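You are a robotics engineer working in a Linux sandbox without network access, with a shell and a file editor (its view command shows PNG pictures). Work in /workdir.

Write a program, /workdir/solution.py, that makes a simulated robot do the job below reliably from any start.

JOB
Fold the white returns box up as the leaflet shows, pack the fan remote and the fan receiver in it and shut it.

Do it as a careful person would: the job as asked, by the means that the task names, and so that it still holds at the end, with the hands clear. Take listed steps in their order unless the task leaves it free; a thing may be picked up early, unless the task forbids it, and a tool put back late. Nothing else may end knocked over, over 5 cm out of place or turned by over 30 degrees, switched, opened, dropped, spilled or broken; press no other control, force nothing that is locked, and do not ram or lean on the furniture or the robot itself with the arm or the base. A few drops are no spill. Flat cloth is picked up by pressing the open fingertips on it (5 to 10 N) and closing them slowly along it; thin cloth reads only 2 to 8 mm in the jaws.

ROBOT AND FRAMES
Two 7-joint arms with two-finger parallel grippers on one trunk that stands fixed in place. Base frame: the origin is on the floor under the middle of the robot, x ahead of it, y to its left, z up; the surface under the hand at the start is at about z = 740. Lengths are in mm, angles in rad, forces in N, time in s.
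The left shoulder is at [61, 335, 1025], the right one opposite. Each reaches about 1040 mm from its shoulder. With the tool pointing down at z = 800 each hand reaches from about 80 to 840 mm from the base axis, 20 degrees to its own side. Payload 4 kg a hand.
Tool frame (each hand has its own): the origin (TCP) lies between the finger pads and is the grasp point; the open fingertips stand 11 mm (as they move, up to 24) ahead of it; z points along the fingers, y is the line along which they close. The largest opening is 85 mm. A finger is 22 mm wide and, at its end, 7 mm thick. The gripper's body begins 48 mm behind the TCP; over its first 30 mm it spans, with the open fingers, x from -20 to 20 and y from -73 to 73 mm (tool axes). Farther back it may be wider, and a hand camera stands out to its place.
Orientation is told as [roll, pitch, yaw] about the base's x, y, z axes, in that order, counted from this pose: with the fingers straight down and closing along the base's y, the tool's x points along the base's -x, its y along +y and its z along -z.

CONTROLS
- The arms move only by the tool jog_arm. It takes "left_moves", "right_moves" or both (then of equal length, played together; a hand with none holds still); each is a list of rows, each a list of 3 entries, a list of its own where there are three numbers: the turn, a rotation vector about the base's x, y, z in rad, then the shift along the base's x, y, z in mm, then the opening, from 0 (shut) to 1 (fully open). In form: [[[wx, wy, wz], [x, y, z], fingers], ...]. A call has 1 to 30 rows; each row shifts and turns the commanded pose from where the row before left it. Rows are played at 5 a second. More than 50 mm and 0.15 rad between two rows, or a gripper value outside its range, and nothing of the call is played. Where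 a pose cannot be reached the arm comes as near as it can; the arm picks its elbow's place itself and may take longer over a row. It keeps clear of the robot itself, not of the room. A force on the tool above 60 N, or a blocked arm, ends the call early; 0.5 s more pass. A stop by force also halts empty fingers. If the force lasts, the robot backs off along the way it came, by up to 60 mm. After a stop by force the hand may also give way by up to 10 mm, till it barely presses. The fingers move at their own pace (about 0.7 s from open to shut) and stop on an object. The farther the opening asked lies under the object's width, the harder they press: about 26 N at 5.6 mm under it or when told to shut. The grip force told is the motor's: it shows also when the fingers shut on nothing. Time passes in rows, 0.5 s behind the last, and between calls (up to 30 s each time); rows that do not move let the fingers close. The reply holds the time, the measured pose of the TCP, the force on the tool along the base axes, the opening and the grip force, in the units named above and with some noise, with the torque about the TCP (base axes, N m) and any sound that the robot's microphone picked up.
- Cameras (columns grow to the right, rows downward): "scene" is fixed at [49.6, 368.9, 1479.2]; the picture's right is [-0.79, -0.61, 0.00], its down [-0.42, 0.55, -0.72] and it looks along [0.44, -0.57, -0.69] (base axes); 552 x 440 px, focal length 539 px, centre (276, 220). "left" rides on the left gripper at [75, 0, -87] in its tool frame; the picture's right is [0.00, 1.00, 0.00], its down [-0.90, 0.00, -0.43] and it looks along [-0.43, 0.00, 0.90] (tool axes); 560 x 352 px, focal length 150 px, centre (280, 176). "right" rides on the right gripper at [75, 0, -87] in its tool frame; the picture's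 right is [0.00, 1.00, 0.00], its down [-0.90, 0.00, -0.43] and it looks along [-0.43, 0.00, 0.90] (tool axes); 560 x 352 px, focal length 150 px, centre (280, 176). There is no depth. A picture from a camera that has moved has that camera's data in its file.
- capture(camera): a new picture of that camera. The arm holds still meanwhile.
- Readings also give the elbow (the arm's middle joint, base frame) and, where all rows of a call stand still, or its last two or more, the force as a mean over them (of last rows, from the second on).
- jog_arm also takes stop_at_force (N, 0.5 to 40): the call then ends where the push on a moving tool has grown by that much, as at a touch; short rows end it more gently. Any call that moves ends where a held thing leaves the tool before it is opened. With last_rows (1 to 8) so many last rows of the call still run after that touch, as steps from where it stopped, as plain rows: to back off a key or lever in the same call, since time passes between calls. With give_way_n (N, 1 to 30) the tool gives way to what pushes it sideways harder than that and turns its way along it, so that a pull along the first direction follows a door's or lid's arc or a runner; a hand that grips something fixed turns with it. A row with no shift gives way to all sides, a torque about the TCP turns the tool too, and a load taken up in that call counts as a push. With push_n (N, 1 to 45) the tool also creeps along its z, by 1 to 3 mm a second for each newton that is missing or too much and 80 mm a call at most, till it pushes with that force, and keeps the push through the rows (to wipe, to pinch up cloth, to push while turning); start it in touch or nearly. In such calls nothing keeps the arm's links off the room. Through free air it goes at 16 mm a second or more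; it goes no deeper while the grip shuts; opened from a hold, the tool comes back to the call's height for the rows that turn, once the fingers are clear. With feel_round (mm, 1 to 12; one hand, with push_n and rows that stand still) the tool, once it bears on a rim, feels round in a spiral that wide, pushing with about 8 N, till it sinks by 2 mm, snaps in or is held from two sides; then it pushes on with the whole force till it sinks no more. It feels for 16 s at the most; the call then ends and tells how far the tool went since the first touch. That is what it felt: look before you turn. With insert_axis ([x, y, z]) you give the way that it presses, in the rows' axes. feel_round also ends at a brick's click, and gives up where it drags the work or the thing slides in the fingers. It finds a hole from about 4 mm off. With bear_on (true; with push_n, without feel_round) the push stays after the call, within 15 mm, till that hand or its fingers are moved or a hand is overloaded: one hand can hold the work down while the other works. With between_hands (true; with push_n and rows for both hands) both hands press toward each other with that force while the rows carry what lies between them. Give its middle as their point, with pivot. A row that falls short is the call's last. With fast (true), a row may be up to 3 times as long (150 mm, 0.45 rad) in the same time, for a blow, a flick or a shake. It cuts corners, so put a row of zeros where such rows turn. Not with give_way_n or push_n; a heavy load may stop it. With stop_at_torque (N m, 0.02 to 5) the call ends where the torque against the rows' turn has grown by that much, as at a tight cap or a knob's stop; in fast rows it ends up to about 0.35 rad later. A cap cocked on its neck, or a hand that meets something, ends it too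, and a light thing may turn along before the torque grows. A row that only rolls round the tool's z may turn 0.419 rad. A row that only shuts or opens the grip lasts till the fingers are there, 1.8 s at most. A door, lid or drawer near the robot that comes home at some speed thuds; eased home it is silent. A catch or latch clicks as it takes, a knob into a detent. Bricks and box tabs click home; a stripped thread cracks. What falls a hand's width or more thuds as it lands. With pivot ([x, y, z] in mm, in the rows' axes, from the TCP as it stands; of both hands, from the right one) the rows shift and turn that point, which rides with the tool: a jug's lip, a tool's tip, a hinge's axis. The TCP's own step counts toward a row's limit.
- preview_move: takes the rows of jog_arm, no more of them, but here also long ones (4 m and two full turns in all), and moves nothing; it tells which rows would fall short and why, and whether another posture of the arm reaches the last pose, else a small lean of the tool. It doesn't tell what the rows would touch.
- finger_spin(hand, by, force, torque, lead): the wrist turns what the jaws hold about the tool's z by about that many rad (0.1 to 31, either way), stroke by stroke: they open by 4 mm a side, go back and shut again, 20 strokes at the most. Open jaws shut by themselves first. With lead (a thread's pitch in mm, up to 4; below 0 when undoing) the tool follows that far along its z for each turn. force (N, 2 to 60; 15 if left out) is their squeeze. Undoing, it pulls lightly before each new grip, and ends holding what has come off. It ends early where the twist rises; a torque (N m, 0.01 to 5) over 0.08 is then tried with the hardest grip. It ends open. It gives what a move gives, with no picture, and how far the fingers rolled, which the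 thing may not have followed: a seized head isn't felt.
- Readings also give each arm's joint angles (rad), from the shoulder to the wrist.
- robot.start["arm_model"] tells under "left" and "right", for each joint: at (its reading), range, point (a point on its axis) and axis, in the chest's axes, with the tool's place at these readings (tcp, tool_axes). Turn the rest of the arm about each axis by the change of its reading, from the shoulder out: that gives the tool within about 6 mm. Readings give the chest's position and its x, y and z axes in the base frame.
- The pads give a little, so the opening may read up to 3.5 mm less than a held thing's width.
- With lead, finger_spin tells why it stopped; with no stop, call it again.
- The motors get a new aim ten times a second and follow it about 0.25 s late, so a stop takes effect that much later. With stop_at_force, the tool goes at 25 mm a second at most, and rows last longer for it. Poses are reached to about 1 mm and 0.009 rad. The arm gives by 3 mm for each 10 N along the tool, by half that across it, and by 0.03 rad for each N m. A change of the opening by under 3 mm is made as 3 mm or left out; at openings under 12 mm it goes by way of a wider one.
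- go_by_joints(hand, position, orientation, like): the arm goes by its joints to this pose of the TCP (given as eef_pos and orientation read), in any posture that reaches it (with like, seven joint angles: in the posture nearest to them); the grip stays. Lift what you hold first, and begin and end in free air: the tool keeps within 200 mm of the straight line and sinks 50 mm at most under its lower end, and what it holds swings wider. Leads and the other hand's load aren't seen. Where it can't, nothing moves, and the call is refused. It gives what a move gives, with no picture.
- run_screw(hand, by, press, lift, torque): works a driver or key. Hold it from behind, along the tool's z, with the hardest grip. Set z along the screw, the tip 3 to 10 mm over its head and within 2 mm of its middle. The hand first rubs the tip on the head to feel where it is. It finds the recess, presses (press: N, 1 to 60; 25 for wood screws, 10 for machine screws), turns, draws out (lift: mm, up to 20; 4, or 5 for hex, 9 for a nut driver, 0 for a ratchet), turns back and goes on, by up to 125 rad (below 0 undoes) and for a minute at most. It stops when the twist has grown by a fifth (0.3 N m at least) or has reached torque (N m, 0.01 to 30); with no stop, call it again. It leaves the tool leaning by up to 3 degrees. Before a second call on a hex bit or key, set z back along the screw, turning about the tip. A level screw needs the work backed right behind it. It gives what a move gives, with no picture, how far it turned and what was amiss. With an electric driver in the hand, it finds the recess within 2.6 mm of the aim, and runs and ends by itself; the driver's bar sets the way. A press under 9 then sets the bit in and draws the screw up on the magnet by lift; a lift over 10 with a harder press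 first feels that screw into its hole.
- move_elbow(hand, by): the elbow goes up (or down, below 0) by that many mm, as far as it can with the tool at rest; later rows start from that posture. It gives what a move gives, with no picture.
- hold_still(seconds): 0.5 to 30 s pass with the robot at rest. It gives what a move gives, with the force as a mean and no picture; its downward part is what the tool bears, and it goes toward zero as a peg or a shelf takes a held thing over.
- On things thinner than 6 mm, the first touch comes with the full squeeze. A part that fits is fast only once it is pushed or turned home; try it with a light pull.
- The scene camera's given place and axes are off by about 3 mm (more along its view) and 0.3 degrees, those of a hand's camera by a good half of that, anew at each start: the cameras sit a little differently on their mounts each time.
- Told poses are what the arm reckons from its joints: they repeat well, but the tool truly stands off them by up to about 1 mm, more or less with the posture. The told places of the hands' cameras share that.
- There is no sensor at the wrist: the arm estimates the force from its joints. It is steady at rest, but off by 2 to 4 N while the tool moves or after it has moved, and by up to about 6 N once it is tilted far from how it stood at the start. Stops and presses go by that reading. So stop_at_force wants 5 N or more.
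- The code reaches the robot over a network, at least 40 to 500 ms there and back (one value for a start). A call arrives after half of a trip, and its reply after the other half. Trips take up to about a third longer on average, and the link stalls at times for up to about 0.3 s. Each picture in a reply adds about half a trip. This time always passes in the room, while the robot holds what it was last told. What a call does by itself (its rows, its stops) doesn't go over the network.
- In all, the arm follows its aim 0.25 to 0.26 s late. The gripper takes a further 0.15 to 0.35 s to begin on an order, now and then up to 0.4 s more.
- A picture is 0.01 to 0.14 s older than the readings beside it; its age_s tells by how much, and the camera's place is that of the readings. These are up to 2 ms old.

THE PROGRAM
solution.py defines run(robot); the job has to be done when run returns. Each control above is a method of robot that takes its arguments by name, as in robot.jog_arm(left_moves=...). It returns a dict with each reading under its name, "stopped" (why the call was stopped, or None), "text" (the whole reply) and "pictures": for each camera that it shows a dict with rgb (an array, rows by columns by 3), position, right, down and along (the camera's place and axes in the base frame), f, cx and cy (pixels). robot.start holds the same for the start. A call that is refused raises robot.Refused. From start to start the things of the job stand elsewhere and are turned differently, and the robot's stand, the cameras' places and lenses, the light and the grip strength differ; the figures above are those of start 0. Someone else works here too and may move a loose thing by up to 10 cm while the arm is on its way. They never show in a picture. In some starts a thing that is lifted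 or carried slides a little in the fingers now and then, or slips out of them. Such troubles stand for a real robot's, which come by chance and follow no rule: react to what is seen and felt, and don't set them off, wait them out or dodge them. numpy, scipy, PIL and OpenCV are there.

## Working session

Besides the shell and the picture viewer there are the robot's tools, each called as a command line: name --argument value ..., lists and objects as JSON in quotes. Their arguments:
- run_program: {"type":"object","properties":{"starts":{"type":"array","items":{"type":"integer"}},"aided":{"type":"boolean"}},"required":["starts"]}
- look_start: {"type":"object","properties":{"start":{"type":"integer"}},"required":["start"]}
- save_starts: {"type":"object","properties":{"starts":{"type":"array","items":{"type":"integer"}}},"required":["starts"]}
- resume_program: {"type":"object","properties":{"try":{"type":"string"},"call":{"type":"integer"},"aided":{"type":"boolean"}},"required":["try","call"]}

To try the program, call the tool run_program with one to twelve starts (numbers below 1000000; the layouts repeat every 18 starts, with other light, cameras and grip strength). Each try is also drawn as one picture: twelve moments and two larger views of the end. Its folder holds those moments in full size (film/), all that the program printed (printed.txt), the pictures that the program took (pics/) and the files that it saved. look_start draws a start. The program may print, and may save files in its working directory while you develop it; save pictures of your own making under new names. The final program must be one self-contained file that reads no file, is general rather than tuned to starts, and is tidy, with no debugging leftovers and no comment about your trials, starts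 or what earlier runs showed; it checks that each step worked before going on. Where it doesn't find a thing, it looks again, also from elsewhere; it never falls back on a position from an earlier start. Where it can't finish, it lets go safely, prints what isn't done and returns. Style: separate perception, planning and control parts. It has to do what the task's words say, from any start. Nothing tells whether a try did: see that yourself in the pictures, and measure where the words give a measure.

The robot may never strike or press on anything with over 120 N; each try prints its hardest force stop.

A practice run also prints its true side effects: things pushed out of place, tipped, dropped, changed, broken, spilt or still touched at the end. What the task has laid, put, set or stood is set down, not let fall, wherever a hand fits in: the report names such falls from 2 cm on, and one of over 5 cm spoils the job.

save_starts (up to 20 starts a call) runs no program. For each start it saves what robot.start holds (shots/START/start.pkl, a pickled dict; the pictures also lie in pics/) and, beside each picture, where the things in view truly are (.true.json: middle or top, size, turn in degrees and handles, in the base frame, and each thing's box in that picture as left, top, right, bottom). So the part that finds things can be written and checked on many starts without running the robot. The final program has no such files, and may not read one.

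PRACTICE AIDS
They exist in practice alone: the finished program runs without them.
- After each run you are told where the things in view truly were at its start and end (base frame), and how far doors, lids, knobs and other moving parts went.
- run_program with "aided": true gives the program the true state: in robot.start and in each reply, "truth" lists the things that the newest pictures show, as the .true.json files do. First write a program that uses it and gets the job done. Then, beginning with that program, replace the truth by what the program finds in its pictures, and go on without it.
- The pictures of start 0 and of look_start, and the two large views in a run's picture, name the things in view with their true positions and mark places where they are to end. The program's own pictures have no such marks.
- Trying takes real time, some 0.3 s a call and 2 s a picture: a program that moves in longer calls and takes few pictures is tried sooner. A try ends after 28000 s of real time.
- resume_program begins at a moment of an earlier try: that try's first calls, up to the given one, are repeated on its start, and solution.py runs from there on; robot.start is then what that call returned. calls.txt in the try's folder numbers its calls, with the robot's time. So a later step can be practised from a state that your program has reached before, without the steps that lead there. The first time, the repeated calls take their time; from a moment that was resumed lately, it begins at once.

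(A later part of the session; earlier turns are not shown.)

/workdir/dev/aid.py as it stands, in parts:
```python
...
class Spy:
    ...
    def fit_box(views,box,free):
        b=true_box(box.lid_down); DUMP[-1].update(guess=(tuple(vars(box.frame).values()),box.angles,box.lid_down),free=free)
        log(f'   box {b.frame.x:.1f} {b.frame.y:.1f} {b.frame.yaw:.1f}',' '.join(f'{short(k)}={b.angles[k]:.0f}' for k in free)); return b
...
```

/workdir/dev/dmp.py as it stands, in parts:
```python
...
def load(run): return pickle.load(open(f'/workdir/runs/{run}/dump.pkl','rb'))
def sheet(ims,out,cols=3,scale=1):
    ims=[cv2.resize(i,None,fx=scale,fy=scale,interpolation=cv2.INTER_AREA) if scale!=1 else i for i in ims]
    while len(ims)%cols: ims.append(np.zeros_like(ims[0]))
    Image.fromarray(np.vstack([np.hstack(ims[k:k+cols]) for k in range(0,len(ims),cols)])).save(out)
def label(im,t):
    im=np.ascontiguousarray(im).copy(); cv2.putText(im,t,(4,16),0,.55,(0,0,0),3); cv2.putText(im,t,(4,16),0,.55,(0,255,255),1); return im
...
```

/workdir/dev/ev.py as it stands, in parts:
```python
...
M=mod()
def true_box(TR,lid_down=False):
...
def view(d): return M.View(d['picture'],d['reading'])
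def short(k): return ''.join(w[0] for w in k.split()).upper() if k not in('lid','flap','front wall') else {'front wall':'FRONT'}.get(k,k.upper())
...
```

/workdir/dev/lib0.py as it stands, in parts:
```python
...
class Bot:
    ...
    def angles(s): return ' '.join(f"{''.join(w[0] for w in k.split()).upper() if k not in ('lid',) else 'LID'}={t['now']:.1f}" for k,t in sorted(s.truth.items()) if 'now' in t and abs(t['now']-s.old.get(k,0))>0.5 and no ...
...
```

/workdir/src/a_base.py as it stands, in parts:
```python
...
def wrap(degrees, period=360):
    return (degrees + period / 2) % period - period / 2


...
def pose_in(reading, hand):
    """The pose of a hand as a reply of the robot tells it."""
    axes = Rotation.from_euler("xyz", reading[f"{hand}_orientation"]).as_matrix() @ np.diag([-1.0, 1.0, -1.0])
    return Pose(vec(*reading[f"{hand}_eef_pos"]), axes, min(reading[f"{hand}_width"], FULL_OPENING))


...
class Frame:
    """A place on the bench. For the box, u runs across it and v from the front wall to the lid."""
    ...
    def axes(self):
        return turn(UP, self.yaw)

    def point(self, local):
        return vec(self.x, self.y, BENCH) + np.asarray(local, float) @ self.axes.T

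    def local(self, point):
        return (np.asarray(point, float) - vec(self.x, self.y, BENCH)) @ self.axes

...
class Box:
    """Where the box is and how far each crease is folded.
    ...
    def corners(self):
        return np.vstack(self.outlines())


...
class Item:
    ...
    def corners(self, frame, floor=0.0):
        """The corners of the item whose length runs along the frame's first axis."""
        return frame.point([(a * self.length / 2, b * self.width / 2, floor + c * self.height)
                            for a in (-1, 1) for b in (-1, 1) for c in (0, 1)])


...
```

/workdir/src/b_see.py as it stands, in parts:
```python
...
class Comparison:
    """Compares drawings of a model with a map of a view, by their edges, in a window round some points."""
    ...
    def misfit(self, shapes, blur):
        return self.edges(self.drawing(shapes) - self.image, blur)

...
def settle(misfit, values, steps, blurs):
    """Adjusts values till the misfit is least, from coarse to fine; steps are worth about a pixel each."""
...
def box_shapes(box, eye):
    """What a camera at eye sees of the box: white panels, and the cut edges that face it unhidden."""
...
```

```bash
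cd /workdir && cat src/d_ctrl.py
```

```text
# ======================================================================================
# Control: the arms
# ======================================================================================

ROWS_PER_SECOND, ROWS_PER_CALL, ROW_TURN = 5, 30, 0.145
NEWTONS_PER_MM = 2.3
LAST_JOINT_SENSE = {"left": -1, "right": 1}


class Arms:
    """Plays paths of poses and keeps track of what each hand was last told."""

    def __init__(self, robot):
        self.robot = robot
        self.reading = robot.start
        self.clicks = 0
        self.aim = {hand: self.measured(hand) for hand in HANDS}

    def measured(self, hand):
        return pose_in(self.reading, hand)

    def force(self, hand):
        return vec(*self.reading[f"{hand}_ft_force"])

    def take_up(self, hand):
        """Counts the next rows from where the hand really is, which takes out the arm's own error."""
        self.aim[hand] = self.measured(hand).opened(self.aim[hand].opening)

    def note(self, reply):
        self.reading = reply
        self.clicks += sum(line.count("click") for line in reply["text"].splitlines() if line.startswith("heard"))

    def wait(self, seconds):
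        self.note(self.robot.hold_still(seconds=seconds))

    def rows(self, paths):
        """For each hand, the rows along its path and the pose after each. The hands keep in step."""
        played = {hand: [] for hand in paths}
        starts = {hand: self.aim[hand] for hand in paths}
        for index in range(max(map(len, paths.values()))):
            ends = {hand: path[min(index, len(path) - 1)] for hand, path in paths.items()}
            turns = {hand: Rotation.from_matrix(ends[hand].axes @ starts[hand].axes.T).as_rotvec() for hand in paths}
            shifts = {hand: ends[hand].position - starts[hand].position for hand in paths}
            count = int(np.ceil(max(max(np.linalg.norm(shifts[hand]) * ROWS_PER_SECOND / ends[hand].speed,
                                        np.linalg.norm(turns[hand]) / ROW_TURN, 1) for hand in paths) - 1e-6))
            for hand, end in ends.items():
                row = [(turns[hand] / count).tolist(), (shifts[hand] / count).tolist(), end.opening / FULL_OPENING]
                for part in np.arange(1, count + 1) / count:
                    axes = Rotation.from_rotvec(turns[hand] * part).as_matrix() @ starts[hand].axes
                    played[hand].append((row, Pose(starts[hand].position + shifts[hand] * part, axes, end.opening)))
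            starts = ends
        return played

    def move(self, paths, carrying=False, **options):
        """Plays a list of poses for each hand named in paths; fails if the hands don't get there.

        Card that slips off a finger ends a call like a lost load and slackens both arms. Unless
        something is carried, both hands then go back to their aims and the path goes on.
        """
        played = self.rows(paths)
        for first in range(0, max(map(len, played.values())), ROWS_PER_CALL):
            part = {hand: rows[first:first + ROWS_PER_CALL] for hand, rows in played.items()}
            self.note(self.robot.jog_arm(**{f"{hand}_moves": [row for row, _ in rows] for hand, rows in part.items()},
                                         **options))
            self.aim.update({hand: rows[-1][1] for hand, rows in part.items()})
            stopped = self.reading["stopped"]
            if stopped:
                rest = {hand: [self.aim[hand]] for hand in HANDS}
                for hand in HANDS:
                    self.take_up(hand)
                slip = re.search(r"row (\d+).*held thing left", stopped)
                if carrying or not slip:
                    raise StepFailed(stopped)
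                for hand, rows in played.items():
                    rest[hand] = [pose for _, pose in rows[first + int(slip[1]) - 1:]]
                return self.move(rest, **options)
        for hand in paths:
            aim, real = self.aim[hand], self.measured(hand)
            off_turn = Rotation.from_matrix(aim.axes @ real.axes.T).magnitude()
            if np.linalg.norm(aim.position - real.position) > 35 or off_turn > 0.12:
                raise StepFailed(f"the {hand} hand did not get to its place")

    def way(self, hand, pose, height):
        """A path to a pose that crosses over with the fingertips no lower than height above the bench."""
        def raised(low):
            return low.moved(UP * max(0, BENCH + height - low.tip[2]))

        start, end = raised(self.aim[hand]), raised(pose)
        middle = replace(end, position=(start.position + end.position) / 2,
                         axes=Rotation.from_matrix([start.axes, end.axes]).mean().as_matrix())
        if start.axes[:, 0] @ end.axes[:, 0] < -0.2:
            middle = replace(middle, axes=ROOM.pose((0, 0, 0), UP, (1, 0, 0)).axes)
        return [start, middle, end, pose]

    def go(self, poses, height=85, carrying=False):
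        """Brings hands through free air to poses in free air."""
        self.move({hand: self.way(hand, pose, height) for hand, pose in poses.items()}, carrying)
        for hand in poses:
            self.take_up(hand)

    def turn_cameras_ahead(self, poses):
        """Goes to upright poses with the cameras ahead, round the way that unwinds the last joint."""
        paths = {}
        for hand, pose in poses.items():
            start = self.aim[hand]
            swing = wrap(-np.degrees(np.arctan2(start.axes[1, 0], start.axes[0, 0])))
            wound = np.degrees(self.reading[f"{hand}_joint angles"][6])
            swing = min(swing - 360, swing, swing + 360, key=lambda s: abs(wound + LAST_JOINT_SENSE[hand] * s))
            middle = replace(pose, position=(start.position + pose.position) / 2, axes=turn(UP, swing / 2) @ start.axes)
            paths[hand] = [middle, pose]
        self.move(paths)

    def press(self, hand, force):
        """Goes on down, or eases off, till a hand that bears on something presses with this force."""
        for _ in range(3):
            missing = force - self.force(hand)[2]
            if abs(missing) < 3:
                break
            self.move({hand: [self.aim[hand].moved(-UP * np.clip(0.9 * missing / NEWTONS_PER_MM, -14, 10), 30)]})

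    def set_opening(self, hand, opening):
        self.move({hand: [self.aim[hand].opened(opening)] * 4})

    def lift(self, hands, height=130):
        """Takes hands straight up off the work, gently at first."""
        def path(aim):
            return [aim.moved(UP * 35, 70), aim.moved(UP * max(35, BENCH + height - aim.tip[2]))]

        self.move({hand: path(self.aim[hand]) for hand in hands})
        for hand in hands:
            self.take_up(hand)


# ======================================================================================
# Control: what the hands do with the card and the items
# ======================================================================================

def fingertip(frame, hand, place, lean, speed=TRAVEL_SPEED):
    """Shut jaws at a place, leaning to their own side to leave room for the other hand."""
    return frame.pose(place, leaning(OWN_SIDE[hand], lean), AHEAD, speed=speed)


class Section:
    """Poses of open jaws in the upright plane across a crease; the outer finger's pad does the work.

    s runs outward from the crease and z upward from the bench.
    """

    def __init__(self, frame, crease, outward, camera, opening):
        self.frame, self.camera, self.opening = frame, camera, opening
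        self.crease, self.outward = vec(*crease, 0), vec(*outward, 0)

    def at(self, s, z, speed=TRAVEL_SPEED, lean=4.5, opening=None):
        opening = self.opening if opening is None else opening
        side = np.sign(np.cross(-UP, self.camera) @ self.outward)
        return self.frame.pose(self.crease + s * self.outward + z * UP, leaning(self.outward, lean), self.camera,
                               opening, (0, side * opening / 2), speed)

    def arc(self, radius, angle, speed, lean=4.5):
        """The fingertip on the outer face of a panel that stands at this angle."""
        s = radius * cos(angle) + HALF_CARD * sin(angle)
        z = radius * sin(angle) + HALF_CARD * (1 - cos(angle)) + np.interp(angle, (150, 170), (0, 1.5))
        return self.at(s, z, speed, lean)

    def moved(self, shift):
        return Section(self.frame.moved(shift), self.crease[:2], self.outward[:2], self.camera, self.opening)


def slide_blank(arms, tracks):
    """Slides the flat blank under a fingertip of each hand, which follow their tracks."""
    arms.go({hand: track[0].moved(UP * 28) for hand, track in tracks.items()}, height=110)
    arms.move({hand: [track[0].moved(0, 50)] + [pose.moved(0, 100) for pose in track] for hand, track in tracks.items()})
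    arms.lift(HANDS, 100)


def pin_card(arms, hand, frame, v, lean):
    """Holds the card down on the bench with a fingertip."""
    arms.go({hand: fingertip(frame, hand, (0, v, 18), lean)}, height=100)
    arms.move({hand: [fingertip(frame, hand, (0, v, -13), lean, 50)]})
    if arms.force(hand)[2] < 15:
        raise StepFailed("the finger found nothing to hold down")


def pry_up(arms, hand, section, length, angles=(10, 22, 35, 48)):
    """Raises a flat panel by friction: the pad presses on its edge and carries it up a short arc.

    The other hand, which pins the card, leans against the push. Returns how far the card gave.
    """
    holder = OTHER[hand]
    pinned, before = arms.aim[holder], arms.measured(holder).position
    braced = pinned.moved(section.frame.axes @ section.outward * 4.5)
    radius = length - 12.5
    arms.go({hand: section.at(length + 8, 10)}, height=80)
    arms.move({hand: [section.at(length + 7, -1, 40), section.at(radius, -1, 30)]
               + [section.at(radius * cos(a), radius * sin(a), 16) for a in angles],
               holder: [pinned, braced]})
    return pinned, before


def raise_and_fold(arms, hand, section, length, angle, dwell, flat):
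    """Folds a panel over to an angle and holds it there, since it springs about half way back."""
    if flat:
        pinned, before = pry_up(arms, hand, section, length)
        arms.move({hand: [section.at(length + 6, 22, 60), section.at(length + 6, 2, 80)], OTHER[hand]: [pinned]})
        section = section.moved(1.15 * (arms.measured(OTHER[hand]).position - before))
    else:
        arms.go({hand: section.at(length + 8, 10)}, height=80)
        arms.move({hand: [section.at(length + 6, 2, 60)]})
    fold_over(arms, hand, section, length - 11, angle, dwell, lambda a: 4.5)


def fold_over(arms, hand, section, radius, angle, dwell, lean):
    arms.move({hand: [section.at(radius, 2 + 7.5 * sin(lean(0) - 4.5), 40, lean(0))]
               + [section.arc(radius, a, 35, lean(a)) for a in (15, 30, 45)]
               + [section.arc(radius, a, 60, lean(a)) for a in np.linspace(62, angle, 6)]})
    if dwell:
        arms.wait(dwell)
    arms.move({hand: [section.arc(radius, a, 90, lean(a)) for a in np.linspace(angle, 90, 4)[1:]]
               + [section.at(30, radius, 90, lean(90)), section.at(30, 85, lean=lean(90))]})


def fold_side(arms, frame, su, dwell, flat):
    section = Section(frame, (su * HALF_WIDTH, 30), (su, 0), OWN_SIDE["right"], FULL_OPENING)
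    raise_and_fold(arms, "right", section, WALL, 150, dwell, flat)


def fold_wing(arms, frame, su, dwell, flat):
    section = Section(frame, (su * LID_HALF_WIDTH, 226), (su, 0), OWN_SIDE["right"], FULL_OPENING)
    raise_and_fold(arms, "right", section, TUCK, 174, dwell, flat)


def fold_flap(arms, frame, angle):
    """Folds the flap, which already stands off the bench."""
    section = Section(frame, (0, FLAP_CREASE), (0, 1), AHEAD, 40)
    arms.go({"right": section.at(TUCK + 10, 12, lean=20)})
    arms.move({"right": [section.at(TUCK + 8, 4, 60, 20)]})
    fold_over(arms, "right", section, TUCK - 11, angle, 0, lambda a: np.interp(a, (0, 60, 130), (20, 10, 25)))


def fold_ear(arms, hand, frame, su, sv, dwell):
    """Sweeps an ear right round against its side, from where it springs back to a right angle.

    The finger pushes low down, where it turns the ear and not the side.
    """
    def at(angle, z=13, speed=110):
        along = vec(-su * sin(angle), sv * cos(angle), 0)
        push = vec(-su * cos(angle), -sv * sin(angle), 0)
        standoff = HALF_CARD + 11 * abs(push[0]) + 10 * abs(push[1])
        back = vec(su * np.interp(angle, (0, 120), (0.1, 0)), sv * np.interp(angle, (-30, 90), (0.1, 0.32)), 1)
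        return frame.pose(vec(su * 89, sv * EAR_CREASE, z) + 44 * along - standoff * push, back, AHEAD, speed=speed)

    arms.go({hand: at(-32, speed=TRAVEL_SPEED)})
    arms.move({hand: [at(a) for a in np.linspace(0, 178, 9)] + [at(178)]})
    if dwell:
        arms.wait(dwell)
    arms.move({hand: [at(a) for a in np.linspace(178, 60, 6)[1:]] + [at(60, 85, TRAVEL_SPEED)]})


def straighten_side(arms, frame, su, past, dwell):
    """Pushes a side that leans outward back to past mm beyond upright."""
    def at(u, z, speed):
        return frame.pose((su * u, -45, z), leaning(OWN_SIDE["left"], 15), AHEAD, 0, (FINGER_HALF_WIDTH * su, 0), speed)

    arms.go({"left": at(122, 36, TRAVEL_SPEED)})
    arms.move({"left": [at(HALF_WIDTH + HALF_CARD - past, 36, 70)]})
    if dwell:
        arms.wait(dwell)
    arms.move({"left": [at(110, 36, 100), at(110, 85, TRAVEL_SPEED)]})


def raise_front_wall(arms, frame):
    """Pries up the inner wall, raises the front wall by it and starts the roll over the ears."""
    edge = Section(frame, (0, FRONT_TOP - WALL_TOP / 2), (0, -1), AHEAD, 50)
    wall = Section(frame, (0, -HALF_DEPTH), (0, -1), AHEAD, 50)

    def over_top(angle, speed):
        return wall.at(-3.5 - 35 * sin(angle), 56 + 35 * cos(angle), speed, 25)

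    pinned, _ = pry_up(arms, "left", edge, INNER_WALL + WALL_TOP / 2, (10, 22, 35, 48, 60))
    arms.move({"left": [wall.at(87 * cos(a), 87 * sin(a), 60, lean) for a, lean in ((38, 12), (52, 20), (68, 25), (85, 25))],
               "right": [pinned]})
    arms.move({"left": [over_top(a, 60) for a in (20, 45, 70, 95, 120)]})
    arms.move({"left": [over_top(a, 90) for a in (90, 60, 30)] + [wall.at(54, 105, 120, 25), wall.at(100, 105, lean=25)]})


def roll_inner_wall(arms, frame):
    """One finger stands the front wall up while the other rolls the inner wall down and squeezes it."""
    wall = Section(frame, (0, -HALF_DEPTH), (0, -1), AHEAD, 60)
    arms.go({"left": wall.at(118, 34, lean=35)}, height=80)
    arms.move({"left": [wall.at(64, 34, 80, 35), wall.at(HALF_CARD, 32, 60, 35)]})
    for z, lean, opening in ((28, 24, 52), (23, 12, 43), (18, 0, 34), (16, 0, 24), (14, 0, 16), (14, 0, 8)):
        arms.move({"left": [wall.at(HALF_CARD, z, 60, lean, opening)]})
    arms.wait(4)


def lock_front_wall(arms, frame):
    """With the jaws astride the rolled wall, presses its tabs into their slots; True if they click.

    The hand leans so that its palm bears on the wall's top. Shutting the jaws brings the tabs
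    over the slots; opening them under the load lets the tabs go in.
    """
    def astride(z, opening, speed=30):
        return frame.pose((-30, -EAR_CREASE, z), leaning(-AHEAD, 42), AHEAD, opening, speed=speed)

    def open_under_load():
        aim = arms.aim["left"].opened(16)
        arms.move({"left": [aim.moved(-UP * 0.3 * step) for step in range(1, 6)]})

    arms.move({"left": [frame.pose((0, -EAR_CREASE, z), UP, AHEAD, 20) for z in (16, 18, 20)]
               + [astride(18, 20, TRAVEL_SPEED), astride(-6, 20)]})
    clicks = arms.clicks
    for _ in range(3):
        arms.press("left", 50)
        arms.wait(2)
        arms.press("left", 18)
        arms.set_opening("left", 0)
        arms.press("left", 47)
        open_under_load()
        if arms.clicks > clicks:
            break
    arms.wait(2)
    arms.move({"left": [astride(20, 16), *[astride(20, 30)] * 3, astride(95, 30, 100)]})
    return arms.clicks > clicks


def raise_back_wall(arms, frame):
    """Gets a finger under the flap, stands the back wall up by the lid, and lays the lid back."""
    edge = Section(frame, (0, FLAP_CREASE), (0, 1), AHEAD, 60)
    wall = Section(frame, (0, HALF_DEPTH), (0, 1), AHEAD, 60)
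    way_up = [(200, 9, 40), (193, 20, 40), (187, 36, 35), (183, 52, 30), (180, 68, 20), (180, 82, 15), (180, 98, 15)]
    way_down = [(180, 82, 15), (182, 68, 20), (186, 52, 25), (192, 36, 35), (200, 22, 45), (205, 10, 55),
                (290, 15, 55), (320, 25, 35)]

    def swing(stations, speed):
        return [wall.at(r * cos(a), HALF_CARD + r * sin(a), speed, lean) for r, a, lean in stations]

    pinned, _ = pry_up(arms, "right", edge, TUCK)
    arms.move({"right": [edge.at(52, 24, 80), edge.at(52, 7, 120, 40), edge.at(8, 7, 60, 40)], "left": [pinned]})
    arms.move({"right": swing(way_up[:2], 80) + swing(way_up[2:], 120)})
    arms.move({"right": swing(way_down, 120)})


class Closing:
    """Shuts the lid: the right hand brings it over, the left hand tucks the flap in.

    The right jaws are open: one finger bears on the lid while the other backs the box.
    """
    TUCK_RISE = 27

    def __init__(self, arms, frame):
        self.arms, self.frame = arms, frame

    def right(self, v, z, lean, opening=FULL_OPENING, speed=120):
        return self.frame.pose((0, v, z), leaning(OWN_SIDE["right"], lean), AHEAD, opening, (0, -opening / 2), speed)

    def left(self, v, z, speed=120):
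        side = OWN_SIDE["left"]
        return self.frame.pose((0, v, z), leaning(side, 18), side, 0, (-FINGER_HALF_WIDTH, 0), speed)

    def behind_wall(self, radius, angle, opening=FULL_OPENING):
        return self.right(HALF_DEPTH + radius * cos(angle) + 7 * sin(angle),
                          HALF_CARD + radius * sin(angle) - 7 * cos(angle), 47, opening)

    @staticmethod
    def lid_point(distance, rise, standoff=0.0):
        """v and z of a point on the lid when that stands rise degrees above level."""
        return vec(HALF_DEPTH - distance * cos(rise) + standoff * sin(rise),
                   HALF_CARD + WALL + distance * sin(rise) + standoff * cos(rise))

    def on_lid(self, rise, speed=80):
        distance = np.interp(rise, (0, 13, 27, 42), (81.5, 79.5, 77, 74.5))
        lean = min(50, rise + 7.5)
        return self.right(*self.lid_point(distance, rise, HALF_CARD + 7.5 * max(0, sin(rise - lean))), lean, speed=speed)

    def on_flap(self, rise, angle, distance=32, speed=50):
        slope = angle - rise
        offset = vec(-distance * cos(slope) - HALF_CARD * sin(slope), -distance * sin(slope) + HALF_CARD * cos(slope))
        return self.left(*(self.lid_point(LID_DEPTH, rise) + offset), speed)

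    def bring_over(self):
        self.arms.go({"left": self.left(-95, 30), "right": self.right(315, 32, 45, 30)}, height=130)
        self.arms.move({"left": [self.left(-79, 30, 60)],
                        "right": [self.right(258, 32, 45, 30), self.behind_wall(180, 17, 30),
                                  self.behind_wall(175, 28, 30), self.behind_wall(165, 42), self.behind_wall(150, 58)]})
        self.arms.move({"right": [self.behind_wall(138, 75), *map(self.on_lid, (90, 70, 55))]})
        self.arms.move({"left": [self.left(-130, 35), self.left(-130, 140)], "right": [self.on_lid(50), self.on_lid(42)]})

    def tuck_flap(self):
        rise = self.TUCK_RISE
        self.arms.move({"right": [self.on_lid(35), self.on_lid(rise)]})
        self.arms.move({"left": [self.on_flap(rise, 15, 36, 120)] + [self.on_flap(rise, a) for a in (45, 65, 80, 95, 114)]})
        self.arms.move({"left": [self.on_flap(20, 112), self.left(-62, 64, 40)],
                        "right": [self.on_lid(20, 40), self.on_lid(13, 40)]})
        self.arms.move({"left": [self.left(-105, 68), self.left(-130, 140)]})

    def press_shut(self, dwell):
        self.arms.move({"right": [self.on_lid(6, 40), self.on_lid(-0.5, 40)]})
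        self.arms.wait(dwell)

    def let_go(self):
        aim = self.arms.aim["right"]
        self.arms.move({"right": [aim.moved(self.frame.axes @ shift, speed) for shift, speed in
                                  (((0, 8, 15), 30), ((0, 60, 60), 60), ((0, 130, 130), TRAVEL_SPEED))]})


def pick_up(arms, item, grip, room):
    """Takes the item, with the jaws opened by room mm more than its width on the way down."""
    wide = grip.opened(item.width + room)
    arms.go({"left": wide.moved(UP * 22)}, height=80)
    arms.move({"left": [wide.moved(0, 25)]}, stop_at_force=10)
    arms.set_opening("left", grip.opening)
    check_held(arms, item)


def check_held(arms, item):
    if abs(arms.measured("left").opening - item.width) > 4:
        raise StepFailed(f"the {item.name} is not in the jaws")


def set_down(arms, item, place, height):
    """Carries the held item over at this height and sets it down."""
    arms.move({"left": [arms.aim["left"].moved(UP * 15, 70)]}, carrying=True)
    arms.go({"left": place.moved(UP * 14, 100)}, height, carrying=True)
    check_held(arms, item)
    arms.move({"left": [place.moved(0, 30)]})
    arms.set_opening("left", item.width + 6)
    arms.lift(["left"], 90)
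```

```bash
cd /workdir && cat dev/aid.py; echo ------; cat dev/mock.py; echo ------; cat dev/ev.py; echo ------; cat dev/dmp.py; echo -----; cat build.sh; echo -----; cat dev/v1.py dev/v2.py; echo ----; ls shots runs | head -100
```

```text
# ---- development overlay: truth in place of vision, logging, picture dump
import pickle, time, builtins
LOG=open('log.txt','w')
def log(*a): builtins.print(*a,file=LOG,flush=True)
NAMES={'left side':'far side','right side':'near side','left back ear':'far back ear','right back ear':'near back ear','left front ear':'far front ear','right front ear':'near front ear','left lid wing':'far wing','right lid wing':'near wing','lid flap':'flap'}
TR={}; DUMP=[]; OLD={}; CALL=[0]; STEP=['']
def take_truth(rep):
    for x in rep.get('truth') or []:
        n=x['name'].replace('white returns box','').strip() or 'box'; x['t']=CALL[0]; TR[NAMES.get(n,n)]=x
def true_angles(): return {k:(TR[k]['now'] if k in TR and 'now' in TR[k] else 0.) for k in PANELS}
def true_box(lid_down=False):
    ang=true_angles(); t=TR.get('box'); b=Box(Frame(0,0,0),ang,lid_down); sh={k:(o,) for k,o in zip(PANELS,b.outlines())}; P=[];Q=[]
    last=max(x['t'] for x in TR.values())
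    for k,x in TR.items():
        if x['t']==last and k in PANELS and k in('front wall','back wall','lid','flap','far side','near side','inner wall') or (k=='box' and x['t']==last):
            c=sh['base' if k=='box' else k][0]; P.append(c.mean(0)[:2]); Q.append(x['centre'][:2])
    P=np.array(P);Q=np.array(Q,float); p=P-P.mean(0); q=Q-Q.mean(0)
    yaw=np.degrees(np.arctan2((p[:,0]*q[:,1]-p[:,1]*q[:,0]).sum(),(p*q).sum()))%360 if len(P)>2 else t['yaw']%360
    o=Q.mean(0)-turn(UP,yaw)[:2,:2]@P.mean(0)
    return Box(Frame(o[0],o[1],yaw),ang,lid_down)
def true_item(item): t=TR[item.name]; return Frame(t['centre'][0],t['centre'][1],t['yaw']+90)
def short(k): return ''.join(w[0] for w in k.split()).upper() if k not in('lid','flap','front wall') else {'front wall':'FRONT'}.get(k,k.upper())
def f3(v): return '('+' '.join(f'{x:.0f}' for x in v)+')'
class Spy:
    def __init__(s,r): s.r=r; s.start=r.start; s.Refused=r.Refused; take_truth(r.start)
    def __getattr__(s,n):
        def call(**k):
            rep=getattr(s.r,n)(**k); CALL[0]+=1; take_truth(rep)
            if rep.get('stopped'): log('   STOP',rep['stopped'][:70])
            return rep
        return call
def changes():
    return ' '.join(f'{short(k)}={a:.0f}' for k,a in true_angles().items() if abs(a-OLD.get(k,0))>0.8 and not OLD.update({k:a}))
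_move=Arms.move
def move(s,paths,carrying=False,**k):
    import sys
    try: _move(s,paths,carrying,**k)
    except StepFailed as e: log('   FAIL',e); raise
    finally:
        f=sys._getframe(1)
        out=f"   #{CALL[0]} t{s.reading['time']:.0f} {f.f_code.co_name}"
        for h in HANDS:
            m=s.measured(h); e=m.position-s.aim[h].position
            if np.abs(e).max()>2.5 or np.abs(s.force(h)).max()>6: out+=f" {h[0]}:e{f3(e)} F{f3(s.force(h))}"
        log(out,changes(),*[l for l in s.reading['text'].split('\n') if l.startswith('heard')])
Arms.move=move
_carry=Job.carry_out
def carry_out(s,step,*a):
    def wrapped(attempt,*a):
        STEP[0]=step.__name__+' '+' '.join(getattr(x,'name',x) for x in a)
        log(f"STEP {STEP[0]} try{attempt} #{CALL[0]} t{s.arms.reading['time']:.0f}")
        try: pickle.dump((s.box and (tuple(vars(s.box.frame).values()),s.box.angles,s.box.lid_down),s.work and tuple(vars(s.work).values()),{i.name:tuple(vars(p).values()) for i,p in s.places.items()},s.pinned,{h:tuple(vars(p).values()) for h,p in s.arms.aim.items()},s.arms.clicks),open(f'state_{CALL[0]}.pkl','wb'))
        except Exception as e: log(e)
        r=None
        try: r=step(attempt,*a); return r
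        finally:
            log('  ->',r)
            if not r: print('retry',STEP[0],attempt,'#',CALL[0])
    _carry(s,wrapped,*a)
Job.carry_out=carry_out
_view=Job.view
def view(s,hand):
    rep=s.arms.robot.capture(camera=hand)
    DUMP.append(dict(step=STEP[0],hand=hand,call=CALL[0],picture=rep['pictures'][hand],reading={k:v for k,v in s.arms.reading.items() if k not in('pictures','truth','text','arm_model')},truth=pickle.loads(pickle.dumps(TR)),
        box=s.box and (tuple(vars(s.box.frame).values()),s.box.angles,s.box.lid_down)))
    return View(rep['pictures'][hand],hand,s.arms.reading) if VISION else None
Job.view=view
if not VISION:
    def fit_box(views,box,free):
        b=true_box(box.lid_down); DUMP[-1].update(guess=(tuple(vars(box.frame).values()),box.angles,box.lid_down),free=free)
        log(f'   box {b.frame.x:.1f} {b.frame.y:.1f} {b.frame.yaw:.1f}',' '.join(f'{short(k)}={b.angles[k]:.0f}' for k in free)); return b
    def find_blank(views): return true_box()
    def find_item(views,item,floor=0): p=true_item(item); log('   item',item.name,f3((p.x,p.y,p.yaw))); return p
    def leaflet_foot(views,box,places):
        t=TR.get('box leaflet')
        if not t: return 700
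        a=t['yaw']; log('   leaflet',t['centre'],a); return t['centre'][0]-96*abs(sin(a))-210*abs(cos(a))
_run=run
def run(robot):
    t0=time.time()
    try: _run(Spy(robot))
    finally:
        pickle.dump(DUMP,open('dump.pkl','wb')); print('real',round(time.time()-t0),'angles',' '.join(f'{short(k)}={a:.0f}' for k,a in true_angles().items()))
------
"""kinematic dry run: perfect robot, vision returns the guess; reports IK margins and time"""
import sys,pickle,numpy as np,types
sys.path.insert(0,'/workdir'); sys.path.insert(0,'/workdir/dev')
from tr import truth,start
from lib0 import Kin
from scipy.spatial.transform import Rotation as Rot
src=''.join(open(f'/workdir/src/{n}.py').read() for n in('a_base','c_plan','d_ctrl','e_job'))
def dry(i,verbose=False):
    M=types.ModuleType('m'); sys.modules['m']=M; exec(compile(src,'sol','exec'),M.__dict__)
    st=start(i); T=truth(i)
    kin={h:Kin(st,h) for h in M.HANDS}; worst={}
    class R:
        class Refused(Exception): pass
        start=st
        def __init__(s):
            s.p={h:np.array(st[h+'_eef_pos'],float) for h in M.HANDS}; s.R={h:Rot.from_euler('xyz',st[h+'_orientation']).as_matrix()@np.diag([-1.,1,-1]) for h in M.HANDS}
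            s.w={h:85. for h in M.HANDS}; s.t=0; s.n=0; s.pics=0; s.step=''
        def rep(s):
            s.n+=1; r={'time':s.t,'stopped':None,'text':'heard: click','pictures':{'left':None,'right':None,'scene':None}}
            for h in M.HANDS:
                r[h+'_eef_pos']=list(s.p[h]); r[h+'_orientation']=list(Rot.from_matrix(s.R[h]@np.diag([-1.,1,-1])).as_euler('xyz')); r[h+'_width']=s.w[h]; r[h+'_ft_force']=[0,0,30]; r[h+'_joint angles']=st[h+'_joint angles']
            return r
        def jog_arm(s,left_moves=None,right_moves=None,**k):
            for h,rows in(('left',left_moves),('right',right_moves)):
                for w,d,g in rows or []:
                    assert np.linalg.norm(w)<=.15 and np.linalg.norm(d)<=50 and 0<=g<=1,(w,d,g)
                    s.p[h]=s.p[h]+d; s.R[h]=Rot.from_rotvec(w).as_matrix()@s.R[h]; s.w[h]=g*85
                    if round(g*85) in(42,37): s.w[h]+=8
                if rows and s.step!='survey':
                    q,m=kin[h].ik(s.p[h],s.R[h]); key=(s.step,h)
                    if m<worst.get(key,(9,))[0]: worst[key]=(round(m,2),sys._getframe(2).f_code.co_name,s.p[h].round(),q.round(2))
            s.t+=len(left_moves or right_moves)/5+.8; return s.rep()
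        def hold_still(s,seconds): s.t+=seconds+.3; return s.rep()
        def capture(s,camera): s.t+=.5; s.pics+=1; return s.rep()
    r=R(); M.View=lambda *a:None
    M.fit_box=lambda v,b,f:b
    M.find_blank=lambda v:M.Box(M.Frame(*T['box']['centre'][:2],T['box']['yaw']))
    def fi(v,item,floor=0):
        if item in job.places: return job.places[item]
        t=T[item.name]; return M.Frame(*t['centre'][:2],t['yaw']+90)
    M.find_item=fi
    def lf(*a):
        t=T.get('box leaflet')
        return t['centre'][0]-96*abs(M.sin(t['yaw']))-210*abs(M.cos(t['yaw'])) if t else 700
    M.leaflet_foot=lf
    job=M.Job(r)
    for name,*step in job.steps():
        r.step=step[0].__name__; t=r.t
        try: job.carry_out(*step)
        except M.GaveUp as e: print(i,'GAVE UP',name,e)
        if verbose: print(name,round(r.t-t))
    print(i,'t',round(r.t),'calls',r.n,'pics',r.pics,'work',job.work,[(k,v) for k,v in worst.items() if v[0]<0.12])
if __name__=='__main__':
    for i in map(int,sys.argv[1:]): dry(i,len(sys.argv)==2)
------
import sys,types,time,pickle,numpy as np,cv2
sys.path.insert(0,'/workdir/dev')
from dmp import *
def mod():
    M=types.ModuleType('m'); sys.modules['m']=M
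    exec(compile(''.join(open(f'/workdir/src/{n}.py').read() for n in('a_base','b_see','c_plan')),'sol','exec'),M.__dict__); return M
M=mod()
def true_box(TR,lid_down=False):
    ang={k:(TR[k]['now'] if k in TR and 'now' in TR[k] else 0.) for k in M.PANELS}
    sh=dict(zip(M.PANELS,M.Box(M.ROOM,ang,lid_down).outlines())); P=[];Q=[]; last=max(x['t'] for x in TR.values())
    for k,x in TR.items():
        if x['t']==last and k in('front wall','back wall','lid','flap','far side','near side','inner wall','wall top','box'):
            P.append(sh['base' if k=='box' else k].mean(0)[:2]); Q.append(x['centre'][:2])
    if len(P)<3: return None
    P=np.array(P);Q=np.array(Q,float); p=P-P.mean(0); q=Q-Q.mean(0)
    yaw=np.degrees(np.arctan2((p[:,0]*q[:,1]-p[:,1]*q[:,0]).sum(),(p*q).sum()))%360
    o=Q.mean(0)-M.turn(M.UP,yaw)[:2,:2]@P.mean(0)
    return M.Box(M.Frame(o[0],o[1],yaw),ang,lid_down)
def view(d): return M.View(d['picture'],d['reading'])
def short(k): return ''.join(w[0] for w in k.split()).upper() if k not in('lid','flap','front wall') else {'front wall':'FRONT'}.get(k,k.upper())
def overlay(d,v,box):
    c=M.Comparison(v,v.card,v.position+v.axes[:,2]*np.array([[100.],[101]]),999)
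    r=c.drawing(M.box_shapes(box,v.position))
    im=np.dstack([v.card,r,r])*255*(0.35+0.65*v.seen[...,None])
    return np.uint8(im)[:250]
------
import pickle,sys,numpy as np,cv2
from PIL import Image
def load(run): return pickle.load(open(f'/workdir/runs/{run}/dump.pkl','rb'))
def sheet(ims,out,cols=3,scale=1):
    ims=[cv2.resize(i,None,fx=scale,fy=scale,interpolation=cv2.INTER_AREA) if scale!=1 else i for i in ims]
    while len(ims)%cols: ims.append(np.zeros_like(ims[0]))
    Image.fromarray(np.vstack([np.hstack(ims[k:k+cols]) for k in range(0,len(ims),cols)])).save(out)
def label(im,t):
    im=np.ascontiguousarray(im).copy(); cv2.putText(im,t,(4,16),0,.55,(0,0,0),3); cv2.putText(im,t,(4,16),0,.55,(0,255,255),1); return im
if __name__=='__main__':
    D=load(sys.argv[1]); idx=list(map(int,sys.argv[2:])) or range(len(D))
    if len(sys.argv)==2: print(' | '.join(f"{i} {d['step']} {d['hand'][0]}" for i,d in enumerate(D)))
    else: sheet([label(D[i]['picture']['rgb'],f"{i} {D[i]['step']} {D[i]['hand']}") for i in idx],'/workdir/v/s.png')
-----
#!/bin/bash
# build.sh aided|dev|final
cd /workdir
S="src/a_base.py $(ls src/b_see.py 2>/dev/null) src/c_plan.py src/d_ctrl.py src/e_job.py"
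case $1 in
 aided) cat $S <(echo; echo VISION=False) dev/aid.py $2 > solution.py;;
 dev) cat $S <(echo; echo VISION=True) dev/aid.py $2 > solution.py;;
 final) cat $S > solution.py;;
esac
python3 -m py_compile solution.py && wc -l solution.py
-----
from dmp import *
ims=[]
for run,i in (('041_start5',13),('041_start8',27),('041_start17',-1),('041_start14',-2),('041_start3',1),('039_start4',14)):
    D=load(run); rgb=D[i]['picture']['rgb']; f=rgb.astype('f4')
    c=(f[...,0]-f[...,2])/(f.sum(2)+20)
    g=np.uint8(np.clip((c+.05)/.35,0,1)*255)
    ims+=[label(rgb[:260],run+' '+D[i]['step']),cv2.applyColorMap(g,cv2.COLORMAP_JET)[:260,:,::-1]]
sheet(ims,'/workdir/v/s.png',2,1.4)
from ev import *
ims=[]
for run,i in (('041_start5',13),('041_start8',27),('041_start17',-1),('041_start14',-2),('041_start3',1),('041_start6',29)):
    d=load(run)[i]; v=view(d); b=true_box(d['truth'],d['box'] and d['box'][2] or False)
    t=time.time(); s=M.box_shapes(b,v.position); print(time.time()-t,len(s))
    ims+=[label(d['picture']['rgb'][:250],run+' '+d['step']),overlay(d,v,b)]
sheet(ims,'/workdir/v/s.png',2,1.4)
----
runs:
002_start13
003_start13
004_start13
005_start13
006_start13
007_start13
008_start13
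009_start16
010_start16
011_start16
012_start16
012_start7
013_start16
014_start16
015_start16
016_start16
017_start16
018_start16
019_start16
020_start16
021_start16
022_start16
023_start16
024_start16
025_start16
026_start16
027_start16
028_start16
029_start16
030_start16
031_start16
032_start16
033_start16
034_start16
035_start16
036_start16
037_start16
038_start16
039_start17
039_start4
039_start8
039_start9
040_start2
040_start29
041_start14
041_start17
041_start3
041_start5
041_start6
041_start8

shots:
0
1
10
11
12
13
14
15
16
17
2
3
4
5
6
7
8
9
```

```bash
cd /workdir && cat > dev/v3.py <<'EOF'
from ev import *
import sys
from multiprocessing import Pool
cv2.setNumThreads(1)
def one(a):
    run,i=a; d=DD[run][i]
    if 'guess' not in d: return None
    f,ang,ld=d['guess']; tb=true_box(d['truth'],ld)
    if tb is None: return f'{run} {i} no truth'
    t=time.process_time(); v=view(d); b,m=M.fit_box(v,[M.Box(M.Frame(*f),ang,ld)],d['free']); t=time.process_time()-t
    e=tb.frame.local(b.frame.point((0,0,0)))
    ge=tb.frame.local(M.Frame(*f).point((0,0,0)))
    return f"{run[4:]:8s}{i:3d} {d['step'][:18]:18s} {d['hand'][0]} g({ge[0]:4.0f}{ge[1]:4.0f}) du{e[0]:5.1f} dv{e[1]:5.1f} dyaw{M.wrap(b.frame.yaw-tb.frame.yaw):5.1f} m{m:.2f} t{t:.1f} "+' '.join(f'{short(k)}={b.angles[k]:.0f}/{tb.angles[k]:.0f}' for k in d['free'])
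runs=sys.argv[1:]
DD={r:load(r) for r in runs}
with Pool(2) as p:
    for r in p.imap(one,[(r,i) for r in runs for i in range(len(DD[r]))]):
        if r: print(r)
EOF
cd dev && OMP_NUM_THREADS=1 OPENBLAS_NUM_THREADS=1 python3 v3.py 041_start5 041_start8
```

```text
start5    6 lay_ready          r g(   0  -0) du  1.1 dv  1.3 dyaw  0.3 m0.62 t0.3 
start5    7 lay_ready          r g( -11  -4) du  1.7 dv  1.3 dyaw  0.3 m0.62 t0.3 
start5    8 side far           r g(   0  -0) du  1.5 dv  1.3 dyaw  0.3 m0.64 t0.3 
start5    9 side far           r g(   0  -0) du  1.5 dv  2.1 dyaw  0.4 m0.67 t0.3 
start5   10 side far           r g(  -1  -1) du  1.7 dv  2.6 dyaw  0.3 m0.68 t0.4 FS=81/82
start5   11 side near          r g(   5  -0) du  0.4 dv  2.5 dyaw  0.2 m0.71 t0.5 NS=81/84
start5   12 ear far back       r g(   1   0) du  2.8 dv  2.4 dyaw  0.5 m0.66 t0.6 FBE=94/90 FS=64/66
start5   13 ear near back      r g(  -0  -0) du  0.7 dv -0.9 dyaw  0.1 m0.60 t1.0 NBE=91/90 NS=64/68
start5   14 ear far front      l g(  -2   2) du -0.6 dv  0.5 dyaw -0.0 m0.70 t0.3 
start5   15 ear far front      l g(   0   0) du -0.8 dv -0.2 dyaw -0.0 m0.74 t0.3 
start5   16 ear far front      l g(   1   0) du -0.6 dv -0.1 dyaw -0.1 m0.72 t0.7 FFE=90/90 FS=67/67
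start5   17 ear near front     l g(  -0   0) du -0.7 dv -0.2 dyaw -0.0 m0.72 t0.6 NFE=90/90 NS=68/68
start5   18 upright far        l g(   0   0) du -0.4 dv -0.2 dyaw -0.1 m0.71 t0.6 FS=82/82
start5   19 upright near       l g(   0  -0) du -0.6 dv  0.3 dyaw -0.1 m0.71 t0.5 NS=85/84
start5   20 front_wall         l g(   0  -0) du -0.7 dv -0.1 dyaw -0.1 m0.71 t0.6 FRONT=0/0 IW=22/26
start5   21 front_wall         l g(   0   0) du -0.8 dv -2.0 dyaw -0.4 m0.64 t1.0 FRONT=48/46 IW=39/56
start5   22 inner_wall         l g(   0   0) du -1.3 dv  0.4 dyaw -0.5 m0.61 t1.2 FRONT=90/90 WT=51/85 IW=89/94 FS=90/89 NS=89/89
start5   23 back_wall          r g(  -2  -1) du  1.0 dv -1.4 dyaw  0.1 m0.57 t0.4 
start5   24 back_wall          r g(   1  -0) du  1.4 dv -0.2 dyaw  0.3 m0.58 t0.4 
start5   25 back_wall          r g(   1  -1) du  1.3 dv -1.4 dyaw -0.1 m0.63 t0.9 BW=24/21 FLAP=10/16
start5   26 wing far           r g(  -0   0) du  0.8 dv -1.2 dyaw  0.2 m0.56 t0.3 
start5   27 wing far           r g(  -0  -1) du  0.6 dv  0.5 dyaw -0.1 m0.56 t0.4 
start5   28 wing far           r g(   2  -1) du  1.5 dv  0.6 dyaw -0.1 m0.55 t0.6 FW=89/92
start5   29 wing near          r g(   0  -1) du  1.7 dv  0.6 dyaw  0.2 m0.60 t0.6 NW=88/92
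start5   30 flap               r g(   0  -0) du  1.7 dv  0.4 dyaw  0.2 m0.56 t0.6 FLAP=53/53
start5   31 pack fan receiver  l g(  -1   2) du -1.0 dv  0.4 dyaw -0.3 m0.72 t0.6 BW=28/26
start5   33 pack fan receiver  l g(   0  -0) du -1.1 dv  0.6 dyaw -0.3 m0.69 t0.3 
start5   36 pack fan remote    l g(   0  -0) du -1.0 dv  0.5 dyaw -0.3 m0.68 t0.3 
start5   38 shut               l g(  -1   1) du  0.5 dv  7.6 dyaw -0.4 m0.44 t0.6 BW=93/87 LID=73/79 FLAP=54/94
start5   39 shut               l g(  -0  -0) du  1.8 dv  7.1 dyaw -0.1 m0.65 t0.9 BW=94/88 LID=95/92 FLAP=70/87
start8    4 lay_ready          r g(   0   0) du -1.6 dv  3.8 dyaw  0.2 m0.59 t0.3 
start8    5 lay_ready          r g(  57  -4) du 57.5 dv  5.0 dyaw 13.1 m0.04 t0.4 
start8    8 lay_ready          r g(  -0  -0) du -1.7 dv  3.0 dyaw  0.2 m0.57 t0.3 
start8    9 lay_ready          r g(  24   3) du -2.0 dv  2.8 dyaw  0.3 m0.50 t0.5 
start8   10 lay_ready          r g(  -0   0) du -1.8 dv  2.9 dyaw  0.2 m0.55 t0.2 
start8   11 lay_ready          r g(   7   1) du -1.9 dv  2.8 dyaw  0.1 m0.50 t0.3 
start8   12 side far           r g(  -0  -0) du -2.0 dv  3.2 dyaw  0.1 m0.50 t0.3 
start8   13 side far           r g(  -0  -0) du -2.7 dv  3.6 dyaw  0.0 m0.54 t0.3 
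start8   14 side far           r g(  -1  -1) du -2.0 dv  4.0 dyaw  0.1 m0.56 t0.5 FS=81/82
start8   15 side near          r g(   5   0) du -2.7 dv  4.0 dyaw  0.1 m0.65 t0.5 NS=79/83
start8   16 ear far back       r g(   0  -0) du -0.6 dv  3.7 dyaw  0.5 m0.63 t0.6 FBE=93/90 FS=63/66
start8   17 ear near back      r g(  -0   0) du -2.5 dv  0.7 dyaw  0.0 m0.52 t0.8 NBE=91/90 NS=64/67
start8   18 ear far front      l g(  -2   1) du -4.4 dv -3.4 dyaw  0.3 m0.67 t0.3 
start8   19 ear far front      l g(   0   1) du -4.4 dv -3.6 dyaw  0.3 m0.65 t0.4 
start8   20 ear far front      l g(   1   1) du -4.0 dv -3.5 dyaw  0.1 m0.66 t0.6 FFE=90/90 FS=66/66
start8   21 ear near front     l g(   0   0) du -4.5 dv -3.5 dyaw  0.1 m0.66 t0.7 NFE=90/90 NS=66/67
start8   22 upright far        l g(   0   1) du -4.4 dv -3.4 dyaw  0.1 m0.65 t0.5 FS=82/82
start8   23 upright near       l g(   1   0) du -4.4 dv -3.2 dyaw  0.3 m0.71 t0.6 NS=83/84
start8   24 front_wall         l g(   0   0) du -4.6 dv -3.0 dyaw  0.2 m0.72 t0.8 FRONT=3/0 IW=18/26
start8   25 front_wall         l g(   0   0) du -4.6 dv -4.4 dyaw  0.2 m0.66 t0.7 FRONT=43/46 IW=47/55
start8   26 inner_wall         l g(   1   0) du -4.7 dv -3.1 dyaw  0.2 m0.60 t1.3 FRONT=88/90 WT=59/85 IW=89/94 FS=90/89 NS=89/89
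start8   27 back_wall          r g(  -3  -1) du -2.4 dv -1.1 dyaw -0.1 m0.49 t0.5 
start8   28 back_wall          r g(   0  -0) du -1.8 dv  0.2 dyaw  0.3 m0.51 t0.4 
start8   29 back_wall          r g(   1  -1) du -2.0 dv -1.6 dyaw -0.2 m0.57 t0.9 BW=25/22 FLAP=1/17
start8   30 wing far           r g(  -1   1) du -2.3 dv  1.1 dyaw  0.3 m0.35 t0.4 
start8   31 wing far           r g(   0  -1) du -1.2 dv  2.5 dyaw  0.2 m0.47 t0.4 
start8   32 wing far           r g(   2  -2) du -1.7 dv  2.2 dyaw -0.1 m0.49 t0.6 FW=86/89
start8   33 wing near          r g(  -0  -0) du -2.4 dv  2.2 dyaw  0.2 m0.54 t0.7 NW=84/90
start8   34 flap               r g(  -0  -0) du -2.2 dv  1.8 dyaw  0.1 m0.48 t0.6 FLAP=54/53
start8   35 pack fan receiver  l g(  -1   1) du -4.3 dv -3.1 dyaw  0.1 m0.64 t0.5 BW=26/25
start8   37 pack fan receiver  l g(  -0   0) du -4.5 dv -3.0 dyaw  0.1 m0.63 t0.4 
start8   40 pack fan remote    l g(  -0   0) du -4.5 dv -2.9 dyaw  0.1 m0.63 t0.4 
start8   42 shut               l g(  -1   1) du -4.3 dv  3.4 dyaw -0.4 m0.35 t0.7 BW=93/87 LID=74/79 FLAP=60/94
start8   43 shut               l g(   0   0) du -2.1 dv  4.1 dyaw  0.1 m0.67 t0.8 BW=95/88 LID=83/92 FLAP=72/88
```

```bash
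cd /workdir && cat > dev/v4.py <<'EOF'
from ev import *
import sys,copy
from multiprocessing import Pool
cv2.setNumThreads(1)
def one(a):
    run,hand=a; D=DD[run]; items=[]
    for i,d in enumerate(D):
        if 'guess' not in d or d['hand']!=hand or d['step'].split()[0] not in('lay_ready','side','ear','upright','wing','flap','pack'): continue
        tb=true_box(d['truth'],d['guess'][2])
        if tb is None: continue
        v=view(d); P=M.pose_in(d['reading'],hand)
        items.append((v,P,v.position.copy(),v.axes.copy(),M.box_shapes(tb,v.position),M.Comparison(v,v.card,tb.corners(),15)))
    items=items[::max(1,len(items)//8)]
    def mis(x,blur,n):
        x=np.r_[x,np.zeros(7-len(x))]; out=[]
        for v,P,p0,a0,sh,c in items:
            v.position=p0+a0@x[:3]; v.axes=a0@M.Rotation.from_rotvec(np.radians(x[3:6])).as_matrix()
            out.append(c.misfit(sh,blur))
        return np.concatenate(out)
    s=f'{run} {hand} n{len(items)} f{items[0][0].focal:.1f} cost0 {np.square(mis(np.zeros(3),1,3)).sum():.1f}'
    for n in(3,6):
        x=M.settle(lambda x,b:mis(x,b,n),np.zeros(n),[1.5,1.5,2,.4,.4,.5][:n],(2,1.2,1,1))
        s+=f' | {x.round(2)} cost {np.square(mis(x,1,n)).sum():.1f}'
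    v,P,p0,a0=items[0][:4]
    return s+f' cam {((p0-P.position)@P.axes).round(1)}'
runs=sys.argv[1:]
DD={r:load(r) for r in runs}
with Pool(2) as p:
    for r in p.imap(one,[(r,h) for r in runs for h in('left','right')]): print(r)
EOF
cd dev && OMP_NUM_THREADS=1 OPENBLAS_NUM_THREADS=1 python3 v4.py 041_start{5,8,17,14,3,6} 040_start{2,29} 039_start{4,9}; python3 - <<'EOF'
from dmp import *
ims=[]
for run,i in (('041_start5',0),('041_start8',1),('041_start17',12),('041_start14',20)):
    d=load(run)[i]; ims.append(label(cv2.resize(d['picture']['rgb'][110:,140:420],None,fx=2.6,fy=2.6,interpolation=cv2.INTER_CUBIC),run))
sheet(ims,'/workdir/v/s.png',2)
EOF
```

```text
Traceback (most recent call last):
  File "/workdir/dev/v4.py", line 27, in <module>
    DD={r:load(r) for r in runs}
          ~~~~^^^
  File "/workdir/dev/dmp.py", line 3, in load
    def load(run): return pickle.load(open(f'/workdir/runs/{run}/dump.pkl','rb'))
                                      ~~~~^^^^^^^^^^^^^^^^^^^^^^^^^^^^^^^^^^^^^^
FileNotFoundError: [Errno 2] No such file or directory: '/workdir/runs/040_start2/dump.pkl'
```

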